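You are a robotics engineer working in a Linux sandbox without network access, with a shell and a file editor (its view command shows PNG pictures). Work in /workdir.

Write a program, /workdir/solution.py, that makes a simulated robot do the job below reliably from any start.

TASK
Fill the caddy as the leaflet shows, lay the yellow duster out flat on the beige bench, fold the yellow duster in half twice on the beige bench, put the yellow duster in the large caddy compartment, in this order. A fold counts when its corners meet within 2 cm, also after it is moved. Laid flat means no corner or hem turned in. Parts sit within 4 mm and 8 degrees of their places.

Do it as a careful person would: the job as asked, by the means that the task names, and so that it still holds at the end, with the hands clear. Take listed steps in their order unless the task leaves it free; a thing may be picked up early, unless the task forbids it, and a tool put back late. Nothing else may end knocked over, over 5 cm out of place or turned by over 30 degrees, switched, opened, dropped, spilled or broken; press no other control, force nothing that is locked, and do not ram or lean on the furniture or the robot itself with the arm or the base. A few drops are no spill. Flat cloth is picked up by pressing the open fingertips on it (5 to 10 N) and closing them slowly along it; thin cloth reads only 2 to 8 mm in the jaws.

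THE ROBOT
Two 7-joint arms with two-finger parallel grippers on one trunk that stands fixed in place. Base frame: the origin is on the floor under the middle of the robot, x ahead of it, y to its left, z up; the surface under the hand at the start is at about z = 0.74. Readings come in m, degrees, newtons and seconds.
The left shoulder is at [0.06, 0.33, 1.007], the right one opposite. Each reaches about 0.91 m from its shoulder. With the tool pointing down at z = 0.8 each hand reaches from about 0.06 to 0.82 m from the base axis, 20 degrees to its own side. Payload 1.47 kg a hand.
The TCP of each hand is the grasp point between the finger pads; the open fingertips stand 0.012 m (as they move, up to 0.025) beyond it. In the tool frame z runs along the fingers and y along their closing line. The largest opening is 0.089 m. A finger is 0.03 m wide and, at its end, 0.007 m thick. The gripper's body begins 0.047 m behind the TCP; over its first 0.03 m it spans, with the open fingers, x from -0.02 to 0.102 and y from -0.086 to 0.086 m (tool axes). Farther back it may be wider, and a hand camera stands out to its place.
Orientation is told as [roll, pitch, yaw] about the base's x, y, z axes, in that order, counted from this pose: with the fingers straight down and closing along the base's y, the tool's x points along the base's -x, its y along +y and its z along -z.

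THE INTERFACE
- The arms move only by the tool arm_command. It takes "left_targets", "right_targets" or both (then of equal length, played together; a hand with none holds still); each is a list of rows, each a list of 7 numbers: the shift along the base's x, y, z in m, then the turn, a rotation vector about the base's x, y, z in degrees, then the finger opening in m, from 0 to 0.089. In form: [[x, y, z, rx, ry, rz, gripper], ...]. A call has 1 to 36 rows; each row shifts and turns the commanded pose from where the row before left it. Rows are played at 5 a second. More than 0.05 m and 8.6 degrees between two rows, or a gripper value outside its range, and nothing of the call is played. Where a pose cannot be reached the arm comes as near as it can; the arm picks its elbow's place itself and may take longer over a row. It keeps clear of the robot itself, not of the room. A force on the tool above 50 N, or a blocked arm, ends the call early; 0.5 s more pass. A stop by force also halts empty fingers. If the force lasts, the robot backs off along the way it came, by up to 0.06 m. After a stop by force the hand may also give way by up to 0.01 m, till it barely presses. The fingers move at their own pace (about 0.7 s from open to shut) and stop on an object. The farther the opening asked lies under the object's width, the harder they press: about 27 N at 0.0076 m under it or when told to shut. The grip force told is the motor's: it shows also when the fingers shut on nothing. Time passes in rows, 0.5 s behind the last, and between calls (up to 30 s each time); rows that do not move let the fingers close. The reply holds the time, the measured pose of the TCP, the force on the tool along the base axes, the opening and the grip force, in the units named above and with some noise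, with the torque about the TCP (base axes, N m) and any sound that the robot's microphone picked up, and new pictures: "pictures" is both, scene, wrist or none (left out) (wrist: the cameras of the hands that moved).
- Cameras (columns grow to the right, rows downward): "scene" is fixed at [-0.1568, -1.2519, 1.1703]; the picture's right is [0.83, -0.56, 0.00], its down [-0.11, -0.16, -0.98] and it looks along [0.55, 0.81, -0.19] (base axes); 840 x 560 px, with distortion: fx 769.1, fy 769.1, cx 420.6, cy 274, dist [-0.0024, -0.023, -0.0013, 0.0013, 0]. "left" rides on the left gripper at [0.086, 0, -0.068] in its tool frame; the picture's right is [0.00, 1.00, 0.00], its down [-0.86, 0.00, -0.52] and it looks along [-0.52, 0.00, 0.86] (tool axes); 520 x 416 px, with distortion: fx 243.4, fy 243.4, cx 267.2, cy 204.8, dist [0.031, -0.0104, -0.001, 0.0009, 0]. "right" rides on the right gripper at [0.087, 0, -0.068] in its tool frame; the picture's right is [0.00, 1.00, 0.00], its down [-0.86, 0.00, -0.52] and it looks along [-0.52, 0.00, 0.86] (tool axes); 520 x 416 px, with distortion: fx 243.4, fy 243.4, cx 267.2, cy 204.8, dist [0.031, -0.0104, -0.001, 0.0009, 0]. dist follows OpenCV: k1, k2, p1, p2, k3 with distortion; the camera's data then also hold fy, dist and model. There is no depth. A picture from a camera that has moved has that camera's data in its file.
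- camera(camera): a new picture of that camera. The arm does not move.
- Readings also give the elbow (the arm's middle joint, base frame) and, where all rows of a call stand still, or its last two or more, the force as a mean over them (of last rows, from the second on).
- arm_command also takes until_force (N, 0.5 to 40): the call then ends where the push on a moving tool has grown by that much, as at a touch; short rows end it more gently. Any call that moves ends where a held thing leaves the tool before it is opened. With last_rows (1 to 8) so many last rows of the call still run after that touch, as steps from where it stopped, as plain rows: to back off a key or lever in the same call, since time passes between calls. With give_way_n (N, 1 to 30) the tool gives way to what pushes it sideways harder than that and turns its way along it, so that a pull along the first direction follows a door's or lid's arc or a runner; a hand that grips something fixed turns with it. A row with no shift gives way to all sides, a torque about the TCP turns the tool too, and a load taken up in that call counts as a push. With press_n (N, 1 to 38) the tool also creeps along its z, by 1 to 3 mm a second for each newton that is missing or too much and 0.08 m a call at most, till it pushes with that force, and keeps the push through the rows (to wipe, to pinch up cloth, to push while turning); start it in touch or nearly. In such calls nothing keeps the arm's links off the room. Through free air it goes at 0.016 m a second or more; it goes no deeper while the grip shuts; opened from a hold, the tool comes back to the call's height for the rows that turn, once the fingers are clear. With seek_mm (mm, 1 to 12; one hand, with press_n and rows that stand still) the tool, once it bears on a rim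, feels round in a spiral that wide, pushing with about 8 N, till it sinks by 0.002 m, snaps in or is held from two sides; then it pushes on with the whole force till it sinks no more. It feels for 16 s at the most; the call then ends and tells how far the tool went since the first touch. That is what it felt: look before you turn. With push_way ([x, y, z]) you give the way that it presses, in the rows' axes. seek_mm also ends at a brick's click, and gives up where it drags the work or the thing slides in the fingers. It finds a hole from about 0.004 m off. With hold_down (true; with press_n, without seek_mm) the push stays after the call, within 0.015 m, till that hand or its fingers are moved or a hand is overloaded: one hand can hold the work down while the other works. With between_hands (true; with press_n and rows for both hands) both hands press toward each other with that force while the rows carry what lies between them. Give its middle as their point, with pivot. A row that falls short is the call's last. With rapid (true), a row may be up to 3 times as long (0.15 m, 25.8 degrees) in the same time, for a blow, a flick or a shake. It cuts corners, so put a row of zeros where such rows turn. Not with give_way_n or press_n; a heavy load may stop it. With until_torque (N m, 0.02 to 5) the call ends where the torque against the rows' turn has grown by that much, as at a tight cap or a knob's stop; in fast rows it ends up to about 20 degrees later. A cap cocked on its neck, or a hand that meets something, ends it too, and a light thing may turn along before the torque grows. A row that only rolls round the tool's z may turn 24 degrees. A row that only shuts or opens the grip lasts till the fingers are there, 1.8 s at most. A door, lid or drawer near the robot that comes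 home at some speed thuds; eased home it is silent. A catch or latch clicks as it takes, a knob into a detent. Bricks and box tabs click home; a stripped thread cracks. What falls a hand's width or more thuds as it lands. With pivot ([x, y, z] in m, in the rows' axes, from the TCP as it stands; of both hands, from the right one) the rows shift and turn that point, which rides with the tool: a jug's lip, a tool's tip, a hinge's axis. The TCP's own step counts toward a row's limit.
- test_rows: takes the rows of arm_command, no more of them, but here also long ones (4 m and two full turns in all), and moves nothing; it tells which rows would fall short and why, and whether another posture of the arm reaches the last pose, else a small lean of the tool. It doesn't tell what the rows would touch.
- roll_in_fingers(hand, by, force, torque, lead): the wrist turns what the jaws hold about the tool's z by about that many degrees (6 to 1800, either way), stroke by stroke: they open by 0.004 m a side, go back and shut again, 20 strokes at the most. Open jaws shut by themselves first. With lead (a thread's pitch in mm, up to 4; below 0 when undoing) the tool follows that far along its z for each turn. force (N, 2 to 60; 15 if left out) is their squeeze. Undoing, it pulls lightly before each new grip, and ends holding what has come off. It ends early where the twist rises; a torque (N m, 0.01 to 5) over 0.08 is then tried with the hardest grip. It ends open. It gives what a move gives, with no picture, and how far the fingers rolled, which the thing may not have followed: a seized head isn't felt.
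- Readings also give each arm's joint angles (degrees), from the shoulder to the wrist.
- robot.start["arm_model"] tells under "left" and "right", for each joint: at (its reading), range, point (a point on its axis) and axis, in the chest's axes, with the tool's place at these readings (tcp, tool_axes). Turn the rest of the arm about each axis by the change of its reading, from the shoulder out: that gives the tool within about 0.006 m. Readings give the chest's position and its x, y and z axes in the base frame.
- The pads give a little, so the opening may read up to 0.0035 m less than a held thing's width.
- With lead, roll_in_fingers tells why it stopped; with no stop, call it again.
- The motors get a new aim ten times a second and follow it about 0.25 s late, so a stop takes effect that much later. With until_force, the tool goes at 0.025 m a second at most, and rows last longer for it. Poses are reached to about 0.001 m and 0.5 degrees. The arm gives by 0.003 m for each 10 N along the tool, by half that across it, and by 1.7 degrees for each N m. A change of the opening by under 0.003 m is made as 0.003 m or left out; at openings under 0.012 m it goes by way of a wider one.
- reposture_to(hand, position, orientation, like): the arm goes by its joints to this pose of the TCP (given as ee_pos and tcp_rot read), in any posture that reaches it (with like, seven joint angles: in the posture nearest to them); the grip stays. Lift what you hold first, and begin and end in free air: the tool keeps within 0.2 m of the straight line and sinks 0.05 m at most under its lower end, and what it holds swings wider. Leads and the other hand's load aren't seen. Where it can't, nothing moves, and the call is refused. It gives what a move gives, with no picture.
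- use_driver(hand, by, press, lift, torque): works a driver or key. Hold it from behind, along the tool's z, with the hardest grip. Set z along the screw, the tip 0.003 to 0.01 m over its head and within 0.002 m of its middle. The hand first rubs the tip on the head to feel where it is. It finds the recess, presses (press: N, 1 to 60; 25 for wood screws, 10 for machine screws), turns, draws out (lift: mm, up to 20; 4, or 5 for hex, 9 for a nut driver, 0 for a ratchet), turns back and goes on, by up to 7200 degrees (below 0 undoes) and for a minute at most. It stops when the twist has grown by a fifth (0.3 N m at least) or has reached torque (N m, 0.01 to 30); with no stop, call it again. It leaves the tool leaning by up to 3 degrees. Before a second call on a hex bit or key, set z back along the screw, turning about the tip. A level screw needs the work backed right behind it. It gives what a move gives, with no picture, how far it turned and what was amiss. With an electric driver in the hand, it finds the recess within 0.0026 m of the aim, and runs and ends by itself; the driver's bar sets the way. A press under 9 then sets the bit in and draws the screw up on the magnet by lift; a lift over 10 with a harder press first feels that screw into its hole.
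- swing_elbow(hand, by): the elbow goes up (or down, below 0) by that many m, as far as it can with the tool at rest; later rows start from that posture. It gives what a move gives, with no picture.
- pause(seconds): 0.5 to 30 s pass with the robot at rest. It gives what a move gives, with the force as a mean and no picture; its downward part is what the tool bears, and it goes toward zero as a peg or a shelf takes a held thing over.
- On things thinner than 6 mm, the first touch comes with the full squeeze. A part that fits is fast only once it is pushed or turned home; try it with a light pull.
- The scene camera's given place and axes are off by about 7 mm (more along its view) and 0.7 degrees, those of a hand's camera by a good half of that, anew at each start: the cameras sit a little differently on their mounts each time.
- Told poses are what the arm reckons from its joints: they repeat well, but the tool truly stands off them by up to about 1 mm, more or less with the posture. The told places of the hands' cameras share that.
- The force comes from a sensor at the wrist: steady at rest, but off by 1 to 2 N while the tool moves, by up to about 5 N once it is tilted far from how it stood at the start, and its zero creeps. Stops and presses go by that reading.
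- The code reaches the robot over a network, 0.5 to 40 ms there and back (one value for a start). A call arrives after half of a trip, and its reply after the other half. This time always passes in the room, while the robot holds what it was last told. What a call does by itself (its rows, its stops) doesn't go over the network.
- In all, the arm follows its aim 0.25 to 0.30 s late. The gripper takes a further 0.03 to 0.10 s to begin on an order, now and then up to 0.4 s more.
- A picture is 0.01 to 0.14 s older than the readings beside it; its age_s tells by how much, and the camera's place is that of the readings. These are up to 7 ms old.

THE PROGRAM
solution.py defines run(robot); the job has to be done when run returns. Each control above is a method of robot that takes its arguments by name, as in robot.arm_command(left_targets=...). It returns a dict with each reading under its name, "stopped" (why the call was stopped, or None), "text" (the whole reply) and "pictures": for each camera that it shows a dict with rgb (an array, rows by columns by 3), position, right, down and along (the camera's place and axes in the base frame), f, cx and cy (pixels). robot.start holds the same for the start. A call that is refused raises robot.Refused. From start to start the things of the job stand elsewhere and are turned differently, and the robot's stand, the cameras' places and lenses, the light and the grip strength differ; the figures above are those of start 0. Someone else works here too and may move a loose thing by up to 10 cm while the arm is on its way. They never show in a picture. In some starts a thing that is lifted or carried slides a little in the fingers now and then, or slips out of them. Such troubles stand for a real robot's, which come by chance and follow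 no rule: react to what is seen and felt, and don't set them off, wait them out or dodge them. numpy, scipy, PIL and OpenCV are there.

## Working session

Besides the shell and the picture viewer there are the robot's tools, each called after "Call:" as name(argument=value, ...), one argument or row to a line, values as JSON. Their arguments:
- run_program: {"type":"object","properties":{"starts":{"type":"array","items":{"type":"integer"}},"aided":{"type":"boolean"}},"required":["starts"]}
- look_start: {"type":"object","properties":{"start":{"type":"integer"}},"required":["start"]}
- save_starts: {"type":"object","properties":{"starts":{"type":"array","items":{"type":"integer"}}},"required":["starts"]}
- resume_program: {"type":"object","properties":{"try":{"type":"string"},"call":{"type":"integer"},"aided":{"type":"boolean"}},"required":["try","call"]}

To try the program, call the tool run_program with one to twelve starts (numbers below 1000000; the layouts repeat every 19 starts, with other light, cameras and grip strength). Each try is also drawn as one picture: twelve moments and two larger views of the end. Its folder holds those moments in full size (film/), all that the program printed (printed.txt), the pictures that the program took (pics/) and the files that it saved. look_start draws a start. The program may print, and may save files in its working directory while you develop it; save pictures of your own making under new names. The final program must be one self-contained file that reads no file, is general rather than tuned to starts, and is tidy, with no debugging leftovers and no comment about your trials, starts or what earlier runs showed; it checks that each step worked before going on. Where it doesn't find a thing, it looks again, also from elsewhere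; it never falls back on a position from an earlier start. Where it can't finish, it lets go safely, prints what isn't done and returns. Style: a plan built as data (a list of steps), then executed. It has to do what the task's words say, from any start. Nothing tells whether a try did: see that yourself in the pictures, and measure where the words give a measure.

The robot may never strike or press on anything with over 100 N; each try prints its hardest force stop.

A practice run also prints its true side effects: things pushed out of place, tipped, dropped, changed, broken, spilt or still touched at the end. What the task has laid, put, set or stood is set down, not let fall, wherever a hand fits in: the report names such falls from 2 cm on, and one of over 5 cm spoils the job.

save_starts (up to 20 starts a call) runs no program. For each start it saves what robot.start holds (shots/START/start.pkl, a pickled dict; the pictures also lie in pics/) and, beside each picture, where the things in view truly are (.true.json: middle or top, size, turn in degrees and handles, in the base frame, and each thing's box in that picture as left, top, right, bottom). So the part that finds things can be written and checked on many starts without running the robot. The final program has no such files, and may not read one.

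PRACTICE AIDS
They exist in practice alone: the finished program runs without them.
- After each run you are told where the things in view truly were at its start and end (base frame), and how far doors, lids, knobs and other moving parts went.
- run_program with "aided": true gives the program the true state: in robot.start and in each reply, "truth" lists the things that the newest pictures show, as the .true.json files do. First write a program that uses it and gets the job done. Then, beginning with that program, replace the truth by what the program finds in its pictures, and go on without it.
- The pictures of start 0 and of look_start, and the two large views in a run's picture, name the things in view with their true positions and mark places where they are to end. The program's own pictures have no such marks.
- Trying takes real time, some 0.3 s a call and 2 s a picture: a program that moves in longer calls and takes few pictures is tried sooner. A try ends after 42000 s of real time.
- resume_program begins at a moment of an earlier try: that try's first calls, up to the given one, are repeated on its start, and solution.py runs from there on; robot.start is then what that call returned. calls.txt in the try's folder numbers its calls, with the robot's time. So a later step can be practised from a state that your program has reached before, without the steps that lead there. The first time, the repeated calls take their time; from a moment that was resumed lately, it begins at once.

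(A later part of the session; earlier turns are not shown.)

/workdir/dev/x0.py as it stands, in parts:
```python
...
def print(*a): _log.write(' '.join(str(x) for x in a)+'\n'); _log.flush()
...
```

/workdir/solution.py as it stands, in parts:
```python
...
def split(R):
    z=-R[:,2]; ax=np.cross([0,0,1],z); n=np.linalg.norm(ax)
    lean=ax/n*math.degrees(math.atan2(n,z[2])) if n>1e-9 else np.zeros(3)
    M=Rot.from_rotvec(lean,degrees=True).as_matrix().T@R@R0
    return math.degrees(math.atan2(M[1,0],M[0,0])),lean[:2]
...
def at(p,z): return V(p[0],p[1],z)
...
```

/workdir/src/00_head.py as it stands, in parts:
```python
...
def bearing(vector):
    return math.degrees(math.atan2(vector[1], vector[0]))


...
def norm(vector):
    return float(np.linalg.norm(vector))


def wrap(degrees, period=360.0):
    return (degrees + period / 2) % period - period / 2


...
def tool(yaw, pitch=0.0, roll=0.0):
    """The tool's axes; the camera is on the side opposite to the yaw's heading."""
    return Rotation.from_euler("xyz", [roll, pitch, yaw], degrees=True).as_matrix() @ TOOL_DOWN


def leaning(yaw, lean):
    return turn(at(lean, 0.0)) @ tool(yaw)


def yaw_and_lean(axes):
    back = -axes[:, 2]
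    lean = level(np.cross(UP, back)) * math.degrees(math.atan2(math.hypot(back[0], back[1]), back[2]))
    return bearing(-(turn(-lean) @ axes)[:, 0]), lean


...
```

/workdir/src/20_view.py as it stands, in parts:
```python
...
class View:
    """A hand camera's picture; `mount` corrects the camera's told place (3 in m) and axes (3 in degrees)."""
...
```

View /workdir/viz/m.png

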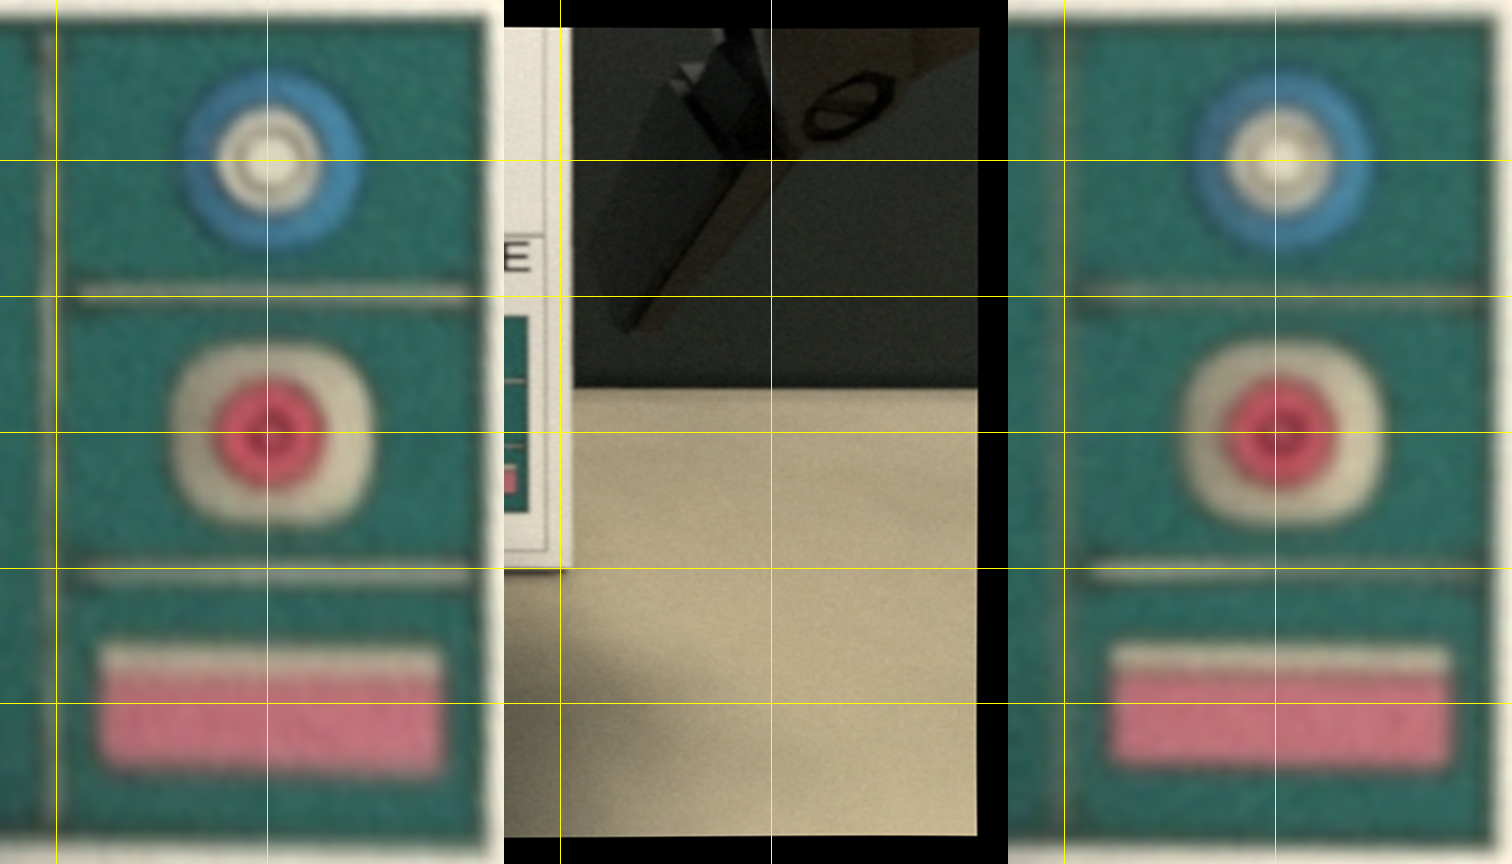

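```bash
cd /workdir; ls runs/015_start1/pics | head -8; cat runs/015_start1/pics/004_left.json; head -5 runs/015_start1/calls.txt | cut -c1-200; python - <<'EOF'
import pickle,numpy as np
np.set_printoptions(precision=3,suppress=True,linewidth=160)
for s in range(19):
    r=pickle.load(open(f'shots/{s}/start.pkl','rb'))
    print(s,np.array(r['left_ee_pos']),r['left_tcp_rot'],r['left_joint angles'],np.array(r['right_ee_pos']),r['right_joint angles'])
print(r['arm_model']['left'])
EOF
```

```text
000_left.json
000_left.png
000_right.json
000_right.png
000_scene.json
000_scene.png
004_left.json
004_left.png
{"position": [0.6109, 0.3635, 0.8837], "right": [0.0004, -1.0, -0.0004], "down": [-0.8573, -0.0005, 0.5148], "along": [-0.5148, 0.0002, -0.8573], "f": 243.4, "cx": 267.2, "cy": 204.8, "fy": 243.4, "dist": [0.031, -0.0104, -0.001, 0.0009, 0], "model": "radial", "age_s": 0.05}1 5.2 s arm_command
2 7.5 s arm_command
3 7.5 s camera
4 9.7 s arm_command
5 9.7 s camera
0 [0.462 0.221 1.025] [0.0, 0.0, 0.1] [75.1, -20.7, -52.0, 119.3, -16.8, 74.4, -150.4] [ 0.443 -0.133  1.063] [56.3, -10.6, -26.3, 111.2, -4.7, 78.4, -148.6]
1 [0.413 0.489 0.982] [-0.1, 0.0, 0.1] [-51.7, -18.0, 24.9, 131.1, 8.3, 65.6, 148.8] [0.388 0.051 1.062] [44.6, 4.6, 4.8, 96.0, -0.4, 79.4, -130.5]
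2 [0.411 0.498 1.091] [-0.1, 0.0, 0.1] [-42.5, -17.7, 14.0, 114.0, 4.3, 83.2, 150.4] [0.463 0.009 1.034] [29.7, 9.5, 11.4, 94.6, -1.9, 76.1, -138.6]
3 [0.438 0.488 1.091] [0.1, 0.0, -0.1] [-59.2, -15.8, 31.1, 110.3, 8.1, 83.4, 149.9] [0.39  0.043 1.065] [43.9, 3.6, 4.9, 96.6, -0.3, 79.8, -131.2]
4 [0.49  0.441 1.003] [0.1, 0.0, 0.1] [-85.0, -15.6, 64.5, 117.2, 14.9, 70.2, 153.5] [ 0.46  -0.055  0.989] [29.2, 2.1, 5.4, 110.8, -0.2, 67.1, -145.3]
5 [0.455 0.451 1.046] [0.0, 0.0, 0.0] [-64.2, -17.6, 40.9, 117.2, 11.8, 76.6, 152.6] [ 0.455 -0.087  0.984] [25.8, -1.8, 5.8, 116.2, 0.2, 65.5, -148.6]
6 [0.442 0.345 1.076] [0.0, 0.0, 0.1] [63.3, -33.0, -49.0, 116.6, -24.3, 86.8, -159.2] [ 0.458 -0.069  1.002] [29.4, -0.1, 3.9, 111.2, 0.0, 68.9, -146.7]
7 [0.471 0.463 1.08 ] [0.0, -0.1, 0.1] [-88.1, -20.4, 58.8, 107.6, 17.5, 83.5, 147.1] [ 0.551 -0.092  1.002] [-7.4, 16.8, 38.7, 94.0, -10.9, 73.0, -146.7]
8 [0.458 0.43  1.009] [-0.2, 0.2, 0.1] [-25.1, -12.7, 10.0, 123.1, 2.5, 69.7, 163.9] [ 0.463 -0.018  0.993] [24.3, 6.8, 14.1, 104.8, -1.8, 68.7, -141.0]
9 [0.444 0.378 0.991] [0.0, 0.0, 0.0] [-60.0, -25.4, 46.1, 129.5, 19.2, 69.7, 156.3] [ 0.389 -0.045  1.064] [36.5, -8.6, 4.1, 110.3, 0.6, 78.3, -139.7]
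10 [0.435 0.315 1.041] [-0.1, 0.0, 0.1] [47.4, -26.2, -36.9, 124.4, -15.7, 77.6, -163.0] [0.463 0.    1.034] [29.2, 8.3, 11.0, 96.0, -1.6, 75.8, -139.5]
11 [0.47  0.444 1.091] [0.0, 0.1, 0.1] [-65.0, -14.3, 42.9, 107.2, 9.7, 83.5, 156.0] [0.462 0.012 1.046] [30.1, 9.8, 11.5, 92.2, -2.0, 78.2, -138.4]
12 [0.382 0.262 1.083] [0.0, 0.0, 0.0] [66.4, -39.8, -37.1, 123.7, -22.7, 90.0, -143.7] [ 0.455 -0.088  0.996] [27.4, -2.3, 4.1, 114.8, 0.2, 67.5, -148.7]
13 [0.432 0.474 1.032] [0.0, 0.0, 0.0] [-73.0, -22.8, 44.0, 121.8, 16.1, 75.6, 144.6] [0.462 0.029 1.052] [33.9, 12.2, 9.1, 88.0, -2.0, 80.0, -136.8]
14 [0.44  0.47  1.044] [0.0, 0.0, 0.0] [-42.3, -15.4, 19.3, 119.2, 5.2, 75.5, 155.2] [0.461 0.04  1.014] [37.7, 13.5, 5.7, 92.5, -1.4, 74.1, -136.4]
15 [0.406 0.441 1.078] [0.0, 0.0, 0.0] [-41.5, -23.9, 18.8, 120.5, 7.6, 82.3, 154.8] [0.462 0.024 1.056] [33.1, 11.5, 9.4, 88.3, -1.9, 80.4, -137.4]
16 [0.411 0.491 1.084] [0.1, 0.0, -0.1] [-58.8, -20.8, 27.9, 115.8, 9.6, 82.8, 146.2] [0.46  0.053 1.042] [40.2, 15.0, 4.3, 85.8, -1.1, 79.2, -135.5]
17 [0.444 0.464 1.002] [0.0, 0.1, 0.0] [-41.7, -14.2, 20.5, 124.9, 5.3, 68.6, 156.4] [0.462 0.01  1.086] [30.1, 10.3, 11.5, 85.0, -2.1, 84.9, -138.4]
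18 [0.457 0.45  1.028] [0.0, 0.0, 0.1] [-24.5, -12.4, 7.1, 119.9, 1.6, 72.4, 162.0] [ 0.462 -0.028  1.036] [28.3, 4.6, 9.0, 100.3, -0.8, 75.2, -142.6]
{'at': [-24.5, -12.42, 7.05, 119.9, 1.56, 72.44, 161.95], 'range': [[-175.0, 175.0], [-116.0, 118.0], [-175.0, 175.0], [-3.0, 181.0], [-175.0, 175.0], [-95.0, 178.0], [-175.0, 175.0]], 'point': [[0.06, 0.33, 0.0], [0.06, 0.33, 0.0], [0.0027, 0.3039, 0.2861], [0.0517, 0.3191, 0.2974], [0.3849, 0.4257, 0.2678], [0.3849, 0.4257, 0.2678], [0.4571, 0.4493, 0.1708]], 'axis': [[0.0, 0.0, -1.0], [-0.4146, 0.91, 0.0], [0.1956, 0.0891, -0.9766], [-0.3024, 0.9528, 0.0264], [-0.9062, -0.296, 0.3019], [-0.3103, 0.9506, 0.0004], [0.0004, -0.0003, 1.0]], 'slides': [False, False, False, False, False, False, False], 'tcp': [0.4571, 0.4494, 0.021], 'tool_axes': [[-1.0, -0.0005, 0.0004], [-0.0005, 1.0, 0.0003], [-0.0004, 0.0003, -1.0]]}
```

```bash
cd /workdir; cat > src/10_hands.py <<'EOF'

# ---------------------------------------------------------------- moving

@dataclass
class Aim:
    """A waypoint of one hand; what is left out stays as it is."""
    place: np.ndarray = None
    axes: np.ndarray = None
    opening: float = None


class Hands:
    """Both arms: their latest readings, their moves and their cameras."""

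    def __init__(self, robot):
        self.robot = robot
        self.reading = robot.start
        self.opening = {hand: OPEN for hand in HANDS}
        self.mount = {hand: np.zeros(6) for hand in HANDS}

    def place(self, hand):
        return np.array(self.reading[hand + "_ee_pos"], float)

    def axes(self, hand):
        roll, pitch, yaw = self.reading[hand + "_tcp_rot"]
        return tool(yaw, pitch, roll)

    def force(self, hand):
        return np.array(self.reading.get(hand + "_mean force", self.reading[hand + "_wrist_force"]), float)

    def width(self, hand):
        return self.reading[hand + "_grip_width"]

    def joints(self, hand):
        return self.reading[hand + "_joint angles"]

    @staticmethod
    def outward(hand, place):
        return bearing(at(place, 0.0) - SHOULDER[hand])

    def plan(self, paths, step, spin):
        """Rows along the waypoints. The wrist turns the way that keeps the camera from facing its shoulder."""
        rows, state = {hand: [] for hand in paths}, {}
        for hand in paths:
            yaw, lean = yaw_and_lean(self.axes(hand))
            wrist = self.joints(hand)[6] * (1 if hand == LEFT else -1)
            wound = self.outward(hand, self.place(hand)) + 180 + wrist
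            state[hand] = (self.place(hand), wound + wrap(yaw - wound), lean, self.opening[hand])
        for aims in zip(*paths.values()):
            before, count = dict(state), 1
            for hand, aim in zip(paths, aims):
                place, yaw, lean, opening = state[hand]
                place = place if aim.place is None else aim.place
                if aim.axes is not None:
                    yaw, lean = yaw_and_lean(aim.axes)
                    yaw = self.outward(hand, place) + (yaw - self.outward(hand, place)) % 360
                state[hand] = (place, yaw, lean, opening if aim.opening is None else aim.opening)
                angle = math.hypot(yaw - before[hand][1], norm(lean - before[hand][2]))
                count = max(count, math.ceil(max(norm(place - before[hand][0]) / step, angle / spin) - 1e-6))
            for hand in paths:
                (start, yaw0, lean0, _), (place, yaw, lean, opening) = before[hand], state[hand]
                stages = [leaning(yaw0 + (yaw - yaw0) * k, lean0 + (lean - lean0) * k)
                          for k in np.linspace(0, 1, count + 1)]
                for last, following in zip(stages, stages[1:]):
                    twist = Rotation.from_matrix(following @ last.T).as_rotvec(degrees=True)
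                    rows[hand].append([float(value) for value in (*(place - start) / count, *twist, opening)])
        return rows

    def play(self, rows, **options):
        """Plays the rows; tells whether all of them were played."""
        for first in range(0, len(next(iter(rows.values()))), 36):
            part = {hand + "_targets": its_rows[first:first + 36] for hand, its_rows in rows.items()}
            self.reading = self.robot.arm_command(**part, **options)
            for hand in rows:
                self.opening[hand] = part[hand + "_targets"][-1][6]
            if self.reading["stopped"] or "out of reach" in self.reading["text"]:
                return False
        return True

    def move(self, paths, step=0.04, spin=8.0, **options):
        return self.play(self.plan(paths, step, spin), **options)

    def go(self, hand, *aims, **options):
        return self.move({hand: aims}, **options)

    def shift(self, hand, offset, **options):
        return self.go(hand, Aim(self.place(hand) + offset), **options)

    def wait(self, hands, rows=2):
        return self.move({hand: [Aim()] * rows for hand in hands})

    def grip(self, hands, opening, rows=3):
        return self.move({hand: [Aim(opening=opening)] * rows for hand in hands})

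    def settle(self, hand, place, axes, tolerance=0.0003):
        """Goes to the pose and takes out what the arm leaves of the way."""
        for _ in range(4):
            if not self.go(hand, Aim(place, axes), Aim(), step=0.02, spin=5.0):
                return False
            if norm(self.place(hand) - place) < tolerance and norm(self.axes(hand) - axes) < 0.004:
                break
        return True

    def reaches(self, paths):
        rows = self.plan(paths, step=0.25, spin=60.0)
        reply = self.robot.test_rows(**{hand + "_targets": its_rows for hand, its_rows in rows.items()})
        return not any("fall short" in key for key in reply)

    def look(self, hand):
        return View(self.robot.camera(camera=hand)["pictures"][hand], self.mount[hand])

    def look_from(self, hand, eye, axes, opening=None):
        """A picture with the camera at `eye`, taken at rest."""
        self.go(hand, Aim(eye - axes @ CAMERA_IN_TOOL, axes, opening), Aim())
        return self.look(hand)

    def home(self, hand):
        """Brings the arm into its usual posture, high above the bench."""
        place = SHOULDER[hand] + vec(0.36, 0.0, 0.05)
        self.go(hand, Aim(at(self.place(hand), max(self.place(hand)[2], 1.03))))
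        self.reading = self.robot.reposture_to(hand=hand, position=place.tolist(), orientation=[0.0, 0.0, 180.0],
                                               like=[0.0, -15.0, 0.0, 120.0, 0.0, 78.0, 0.0])

EOF
cat > dev/wrap.py <<'EOF'

import pickle as _pk, time as _tm, sys as _sys, traceback as _tb
np.set_printoptions(precision=4,suppress=True,linewidth=200)
_log=open('log.txt','w')
def log(*a): _log.write(' '.join(str(x) for x in a)+'\n'); _log.flush()
_print=print
def print(*a): _print(*a); log('PRINT',*a)
TRUTH={}
class _Rec:
    def __init__(s,r): s._r=r; s.start=r.start; s.Refused=r.Refused; s.n=0; s.t0=_tm.time(); s.clock=0; s.note(r.start)
    def note(s,r):
        k=0
        for t in r.get('truth') or []:
            n=t['name']
            if n=='short divider': n+=str(k); k+=1
            TRUTH[n]=t
    def __getattr__(s,name):
        f=getattr(s._r,name)
        def call(**kw):
            r=f(**kw); s.n+=1; s.note(r); s.clock=r.get('clock',s.clock)
            fr=_sys._getframe(1); names=[]
            while fr and len(names)<3:
                n=fr.f_code.co_name
                if n not in ('play','move','go','look','shift','<module>','<lambda>','run','_run','<listcomp>','<genexpr>') and fr.f_code.co_filename==call.__code__.co_filename: names.append(n)
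                fr=fr.f_back
            tag='<'.join(names)
            if name=='camera':
                p=r['pictures'][kw['camera']]
                _pk.dump({'tag':tag,'cam':kw['camera'],'truth':r.get('truth'),'reading':{k:v for k,v in getattr(s,'last',{}).items() if k not in('pictures','text')},'pic':{k:v for k,v in p.items() if k!='rgb'}},open(f'v_{s.n:04d}.pkl','wb'))
                log(f'  #{s.n} camera {kw["camera"]} {tag}')
            elif name=='test_rows': log(f'  #{s.n} test {tag}',[str(v)[:110] for k,v in r.items() if 'short' in k])
            else:
                s.last=r
                hs=[h for h in HANDS if h+'_targets' in kw or kw.get('hand')==h] or HANDS
                ex=[l[:150] for l in r['text'].split('\n') if not l.startswith(('clock','left_','right_','chest')) and 'joints allow' not in l]
                log(f'  #{s.n} {s.clock:.0f}s/{_tm.time()-s.t0:.0f} {tag}',*[f"{h[0]}:{np.array(r[h+'_ee_pos'])} {np.array(r[h+'_tcp_rot'])} F{np.array(r[h+'_wrist_force'])} T{np.array(r[h+'_torque'])} w{r[h+'_grip_width']} j{np.round(r[h+'_joint angles']).astype(int).tolist()}".replace('  ',' ') for h in hs],*ex)
            return r
        return call
_run=run
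def run(robot):
    try: _run(_Rec(robot))
    except Exception: log(_tb.format_exc()); raise
EOF
cat > tools/b.sh <<'EOF'
#!/bin/bash
# b.sh [experiment file] : development build
cd /workdir; cat src/*.py $1 dev/wrap.py > solution.py; python -m py_compile solution.py && rm -rf __pycache__
EOF
chmod +x tools/b.sh
cat > dev/e.py <<'EOF'
def run(robot):
    H=Hands(robot)
    H.home(RIGHT); H.home(LEFT)
    c=TRUTH['caddy']['centre']
    H.look_from(LEFT,vec(0.50,0.30,1.18),tool(90,20),0.0)
    H.look_from(LEFT,vec(c[0]-0.02,c[1]-0.1,1.0),tool(90,10))
    H.look_from(LEFT,vec(c[0]+0.02,c[1],1.05),tool(180,15))
    H.look_from(LEFT,vec(c[0]-0.02,c[1]+0.1,1.0),tool(270,10))
    H.look_from(LEFT,vec(c[0]-0.18,c[1]+0.25,1.15),tool(270,10))
    H.look_from(LEFT,vec(c[0]-0.2,c[1]-0.25,1.15),tool(90,5))
    for name in ('glass spray bottle','cream cleaner bottle'):
        t=TRUTH.get(name)
        if t:
            o=H.outward(LEFT,t['centre'])
            for a in (60,180,300):
                H.go(LEFT,Aim(at(t['centre'],0.96),tool(o+a),0.06),Aim()); H.look(LEFT)
    log(H.reaches({LEFT:[Aim(vec(0.9,0.3,0.9))]}),H.reaches({LEFT:[Aim(vec(0.6,0.3,0.9))]}))
    H.go(LEFT,Aim(vec(0.45,0.25,1.0),tool(180)))
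    H.look_from(RIGHT,vec(0.45,-0.15,1.0),tool(90,-45),OPEN)
    H.go(LEFT,Aim(vec(0.45,0.15,0.92),tool(180)))
    for yaw,g in ((270,0.089),(180,0.089),(180,0.05),(180,0.02),(180,0)):
        H.go(LEFT,Aim(None,tool(yaw),g),Aim(),Aim(),Aim()); H.look(RIGHT)
EOF
tools/b.sh dev/e.py
```

```text
(no output)
```

Call:
run_program(
  starts=[4,8,12,16],
  aided=true,
)

```text
start 4: the program ran to its end; ended at 75 s after 44 calls; force stops 0; side effects: none; picture: runs/016_start4/film.png
truly, at the start (base frame, m): caddy middle [0.615, 0.353, 0.765], turned -89.0 degrees; long divider middle [0.444, 0.36, 0.765], turned -90.0 degrees; short divider middle [0.479, 0.426, 0.765], turned -90.0 degrees; short divider middle [0.479, 0.294, 0.765], turned -90.0 degrees; glass spray bottle middle [0.37, 0.515, 0.816], turned 87.0 degrees; cream cleaner bottle middle [0.391, 0.382, 0.811], turned -74.0 degrees; pink sponge middle [0.375, 0.137, 0.77], turned 70.0 degrees; yellow duster middle [0.549, -0.035, 0.756], its own corners [[0.595, 0.041, 0.746], [0.668, -0.038, 0.741], [0.437, -0.073, 0.742], [0.49, 0.057, 0.741]], 34% lying open; beige bench top [0.63, -0.33, 0.74], turned -90.0 degrees; large caddy compartment top [0.614, 0.407, 0.743], turned -89.0 degrees; leaflet middle [0.834, 0.36, 0.873], turned -90.0 degrees
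truly, at the end (base frame, m): caddy middle [0.615, 0.353, 0.765], turned -89.0 degrees; long divider middle [0.444, 0.36, 0.765], turned -90.0 degrees; short divider middle [0.479, 0.426, 0.765], turned -90.0 degrees; short divider middle [0.479, 0.294, 0.765], turned -90.0 degrees; glass spray bottle middle [0.37, 0.515, 0.816], turned 87.0 degrees; cream cleaner bottle middle [0.391, 0.382, 0.811], turned -74.0 degrees; pink sponge middle [0.375, 0.137, 0.77], turned 70.0 degrees; yellow duster middle [0.549, -0.035, 0.756], its own corners [[0.595, 0.041, 0.746], [0.668, -0.038, 0.741], [0.437, -0.073, 0.742], [0.49, 0.057, 0.741]], 34% lying open; large caddy compartment top [0.614, 0.407, 0.743], turned -89.0 degrees; leaflet middle [0.834, 0.36, 0.873], turned -90.0 degrees

start 8: the program ran to its end; ended at 73 s after 44 calls; force stops 0; side effects: none; picture: runs/016_start8/film.png
truly, at the start (base frame, m): caddy middle [0.72, 0.41, 0.765], turned -90.0 degrees; long divider middle [0.544, 0.41, 0.765], turned -90.0 degrees; short divider middle [0.579, 0.476, 0.765], turned -90.0 degrees; short divider middle [0.579, 0.344, 0.765], turned -90.0 degrees; glass spray bottle middle [0.494, 0.25, 0.816], turned 73.0 degrees; cream cleaner bottle middle [0.464, 0.323, 0.811], turned 174.0 degrees; pink sponge middle [0.468, 0.408, 0.77], turned -100.0 degrees; yellow duster middle [0.698, 0.001, 0.756], its own corners [[0.752, 0.065, 0.741], [0.795, -0.027, 0.741], [0.556, -0.037, 0.741], [0.717, 0.089, 0.741]], 32% lying open; beige bench top [0.73, -0.28, 0.74], turned -90.0 degrees; large caddy compartment top [0.72, 0.464, 0.743], turned -90.0 degrees
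truly, at the end (base frame, m): caddy middle [0.72, 0.41, 0.765], turned -90.0 degrees; long divider middle [0.544, 0.41, 0.765], turned -90.0 degrees; short divider middle [0.579, 0.476, 0.765], turned -90.0 degrees; short divider middle [0.579, 0.344, 0.765], turned -90.0 degrees; glass spray bottle middle [0.494, 0.25, 0.816], turned 73.0 degrees; cream cleaner bottle middle [0.464, 0.323, 0.811], turned 174.0 degrees; pink sponge middle [0.468, 0.408, 0.77], turned -100.0 degrees; yellow duster middle [0.698, 0.001, 0.756], its own corners [[0.752, 0.065, 0.741], [0.795, -0.027, 0.741], [0.556, -0.037, 0.741], [0.717, 0.089, 0.741]], 32% lying open; beige bench top [0.73, -0.28, 0.74], turned -90.0 degrees; large caddy compartment top [0.72, 0.464, 0.743], turned -90.0 degrees

start 12: the program ran to its end; ended at 75 s after 44 calls; force stops 0; side effects: none; picture: runs/016_start12/film.png
truly, at the start (base frame, m): caddy middle [0.67, 0.36, 0.765], turned -90.0 degrees; long divider middle [0.494, 0.36, 0.765], turned -90.0 degrees; short divider middle [0.529, 0.426, 0.765], turned -90.0 degrees; short divider middle [0.529, 0.294, 0.765], turned -90.0 degrees; glass spray bottle middle [0.592, 0.572, 0.816], turned -27.0 degrees; cream cleaner bottle middle [0.42, 0.539, 0.811], turned -168.0 degrees; pink sponge middle [0.424, 0.184, 0.77], turned -71.0 degrees; yellow duster middle [0.63, -0.079, 0.755], its own corners [[0.724, -0.023, 0.741], [0.755, -0.11, 0.741], [0.509, -0.161, 0.741], [0.584, 0.029, 0.741]], 39% lying open; beige bench top [0.68, -0.33, 0.74], turned -90.0 degrees; large caddy compartment top [0.67, 0.414, 0.743], turned -90.0 degrees
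truly, at the end (base frame, m): caddy middle [0.67, 0.36, 0.765], turned -90.0 degrees; long divider middle [0.494, 0.36, 0.765], turned -90.0 degrees; short divider middle [0.529, 0.426, 0.765], turned -90.0 degrees; short divider middle [0.529, 0.294, 0.765], turned -90.0 degrees; glass spray bottle middle [0.592, 0.572, 0.816], turned -27.0 degrees; cream cleaner bottle middle [0.42, 0.539, 0.811], turned -168.0 degrees; pink sponge middle [0.424, 0.184, 0.77], turned -71.0 degrees; yellow duster middle [0.63, -0.079, 0.755], its own corners [[0.724, -0.023, 0.741], [0.755, -0.11, 0.741], [0.509, -0.161, 0.741], [0.584, 0.029, 0.741]], 39% lying open; beige bench top [0.68, -0.33, 0.74], turned -90.0 degrees; large caddy compartment top [0.67, 0.414, 0.743], turned -90.0 degrees

start 16: the program ran to its end; ended at 71 s after 44 calls; force stops 0; side effects: none; picture: runs/016_start16/film.png
truly, at the start (base frame, m): caddy middle [0.52, 0.51, 0.765], turned -90.0 degrees; long divider middle [0.344, 0.51, 0.765], turned -90.0 degrees; short divider middle [0.379, 0.576, 0.765], turned -90.0 degrees; short divider middle [0.379, 0.444, 0.765], turned -90.0 degrees; glass spray bottle middle [0.271, 0.252, 0.816], turned 86.0 degrees; cream cleaner bottle middle [0.278, 0.668, 0.811], turned -139.0 degrees; pink sponge middle [0.374, 0.703, 0.77], turned 97.0 degrees; yellow duster middle [0.469, 0.072, 0.756], its own corners [[0.544, 0.152, 0.741], [0.591, 0.053, 0.741], [0.354, 0.055, 0.743], [0.44, 0.182, 0.741]], 38% lying open; beige bench top [0.53, -0.18, 0.74], turned -90.0 degrees; large caddy compartment top [0.52, 0.564, 0.743], turned -90.0 degrees; leaflet middle [0.734, 0.51, 0.873], turned -90.0 degrees
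truly, at the end (base frame, m): caddy middle [0.52, 0.51, 0.765], turned -90.0 degrees; long divider middle [0.344, 0.51, 0.765], turned -90.0 degrees; short divider middle [0.379, 0.576, 0.765], turned -90.0 degrees; short divider middle [0.379, 0.444, 0.765], turned -90.0 degrees; glass spray bottle middle [0.271, 0.252, 0.816], turned 86.0 degrees; cream cleaner bottle middle [0.278, 0.668, 0.811], turned -139.0 degrees; pink sponge middle [0.374, 0.703, 0.77], turned 97.0 degrees; yellow duster middle [0.469, 0.072, 0.756], its own corners [[0.544, 0.152, 0.741], [0.591, 0.053, 0.741], [0.354, 0.055, 0.743], [0.44, 0.182, 0.741]], 38% lying open; beige bench top [0.53, -0.18, 0.74], turned -90.0 degrees; large caddy compartment top [0.52, 0.564, 0.743], turned -90.0 degrees
```

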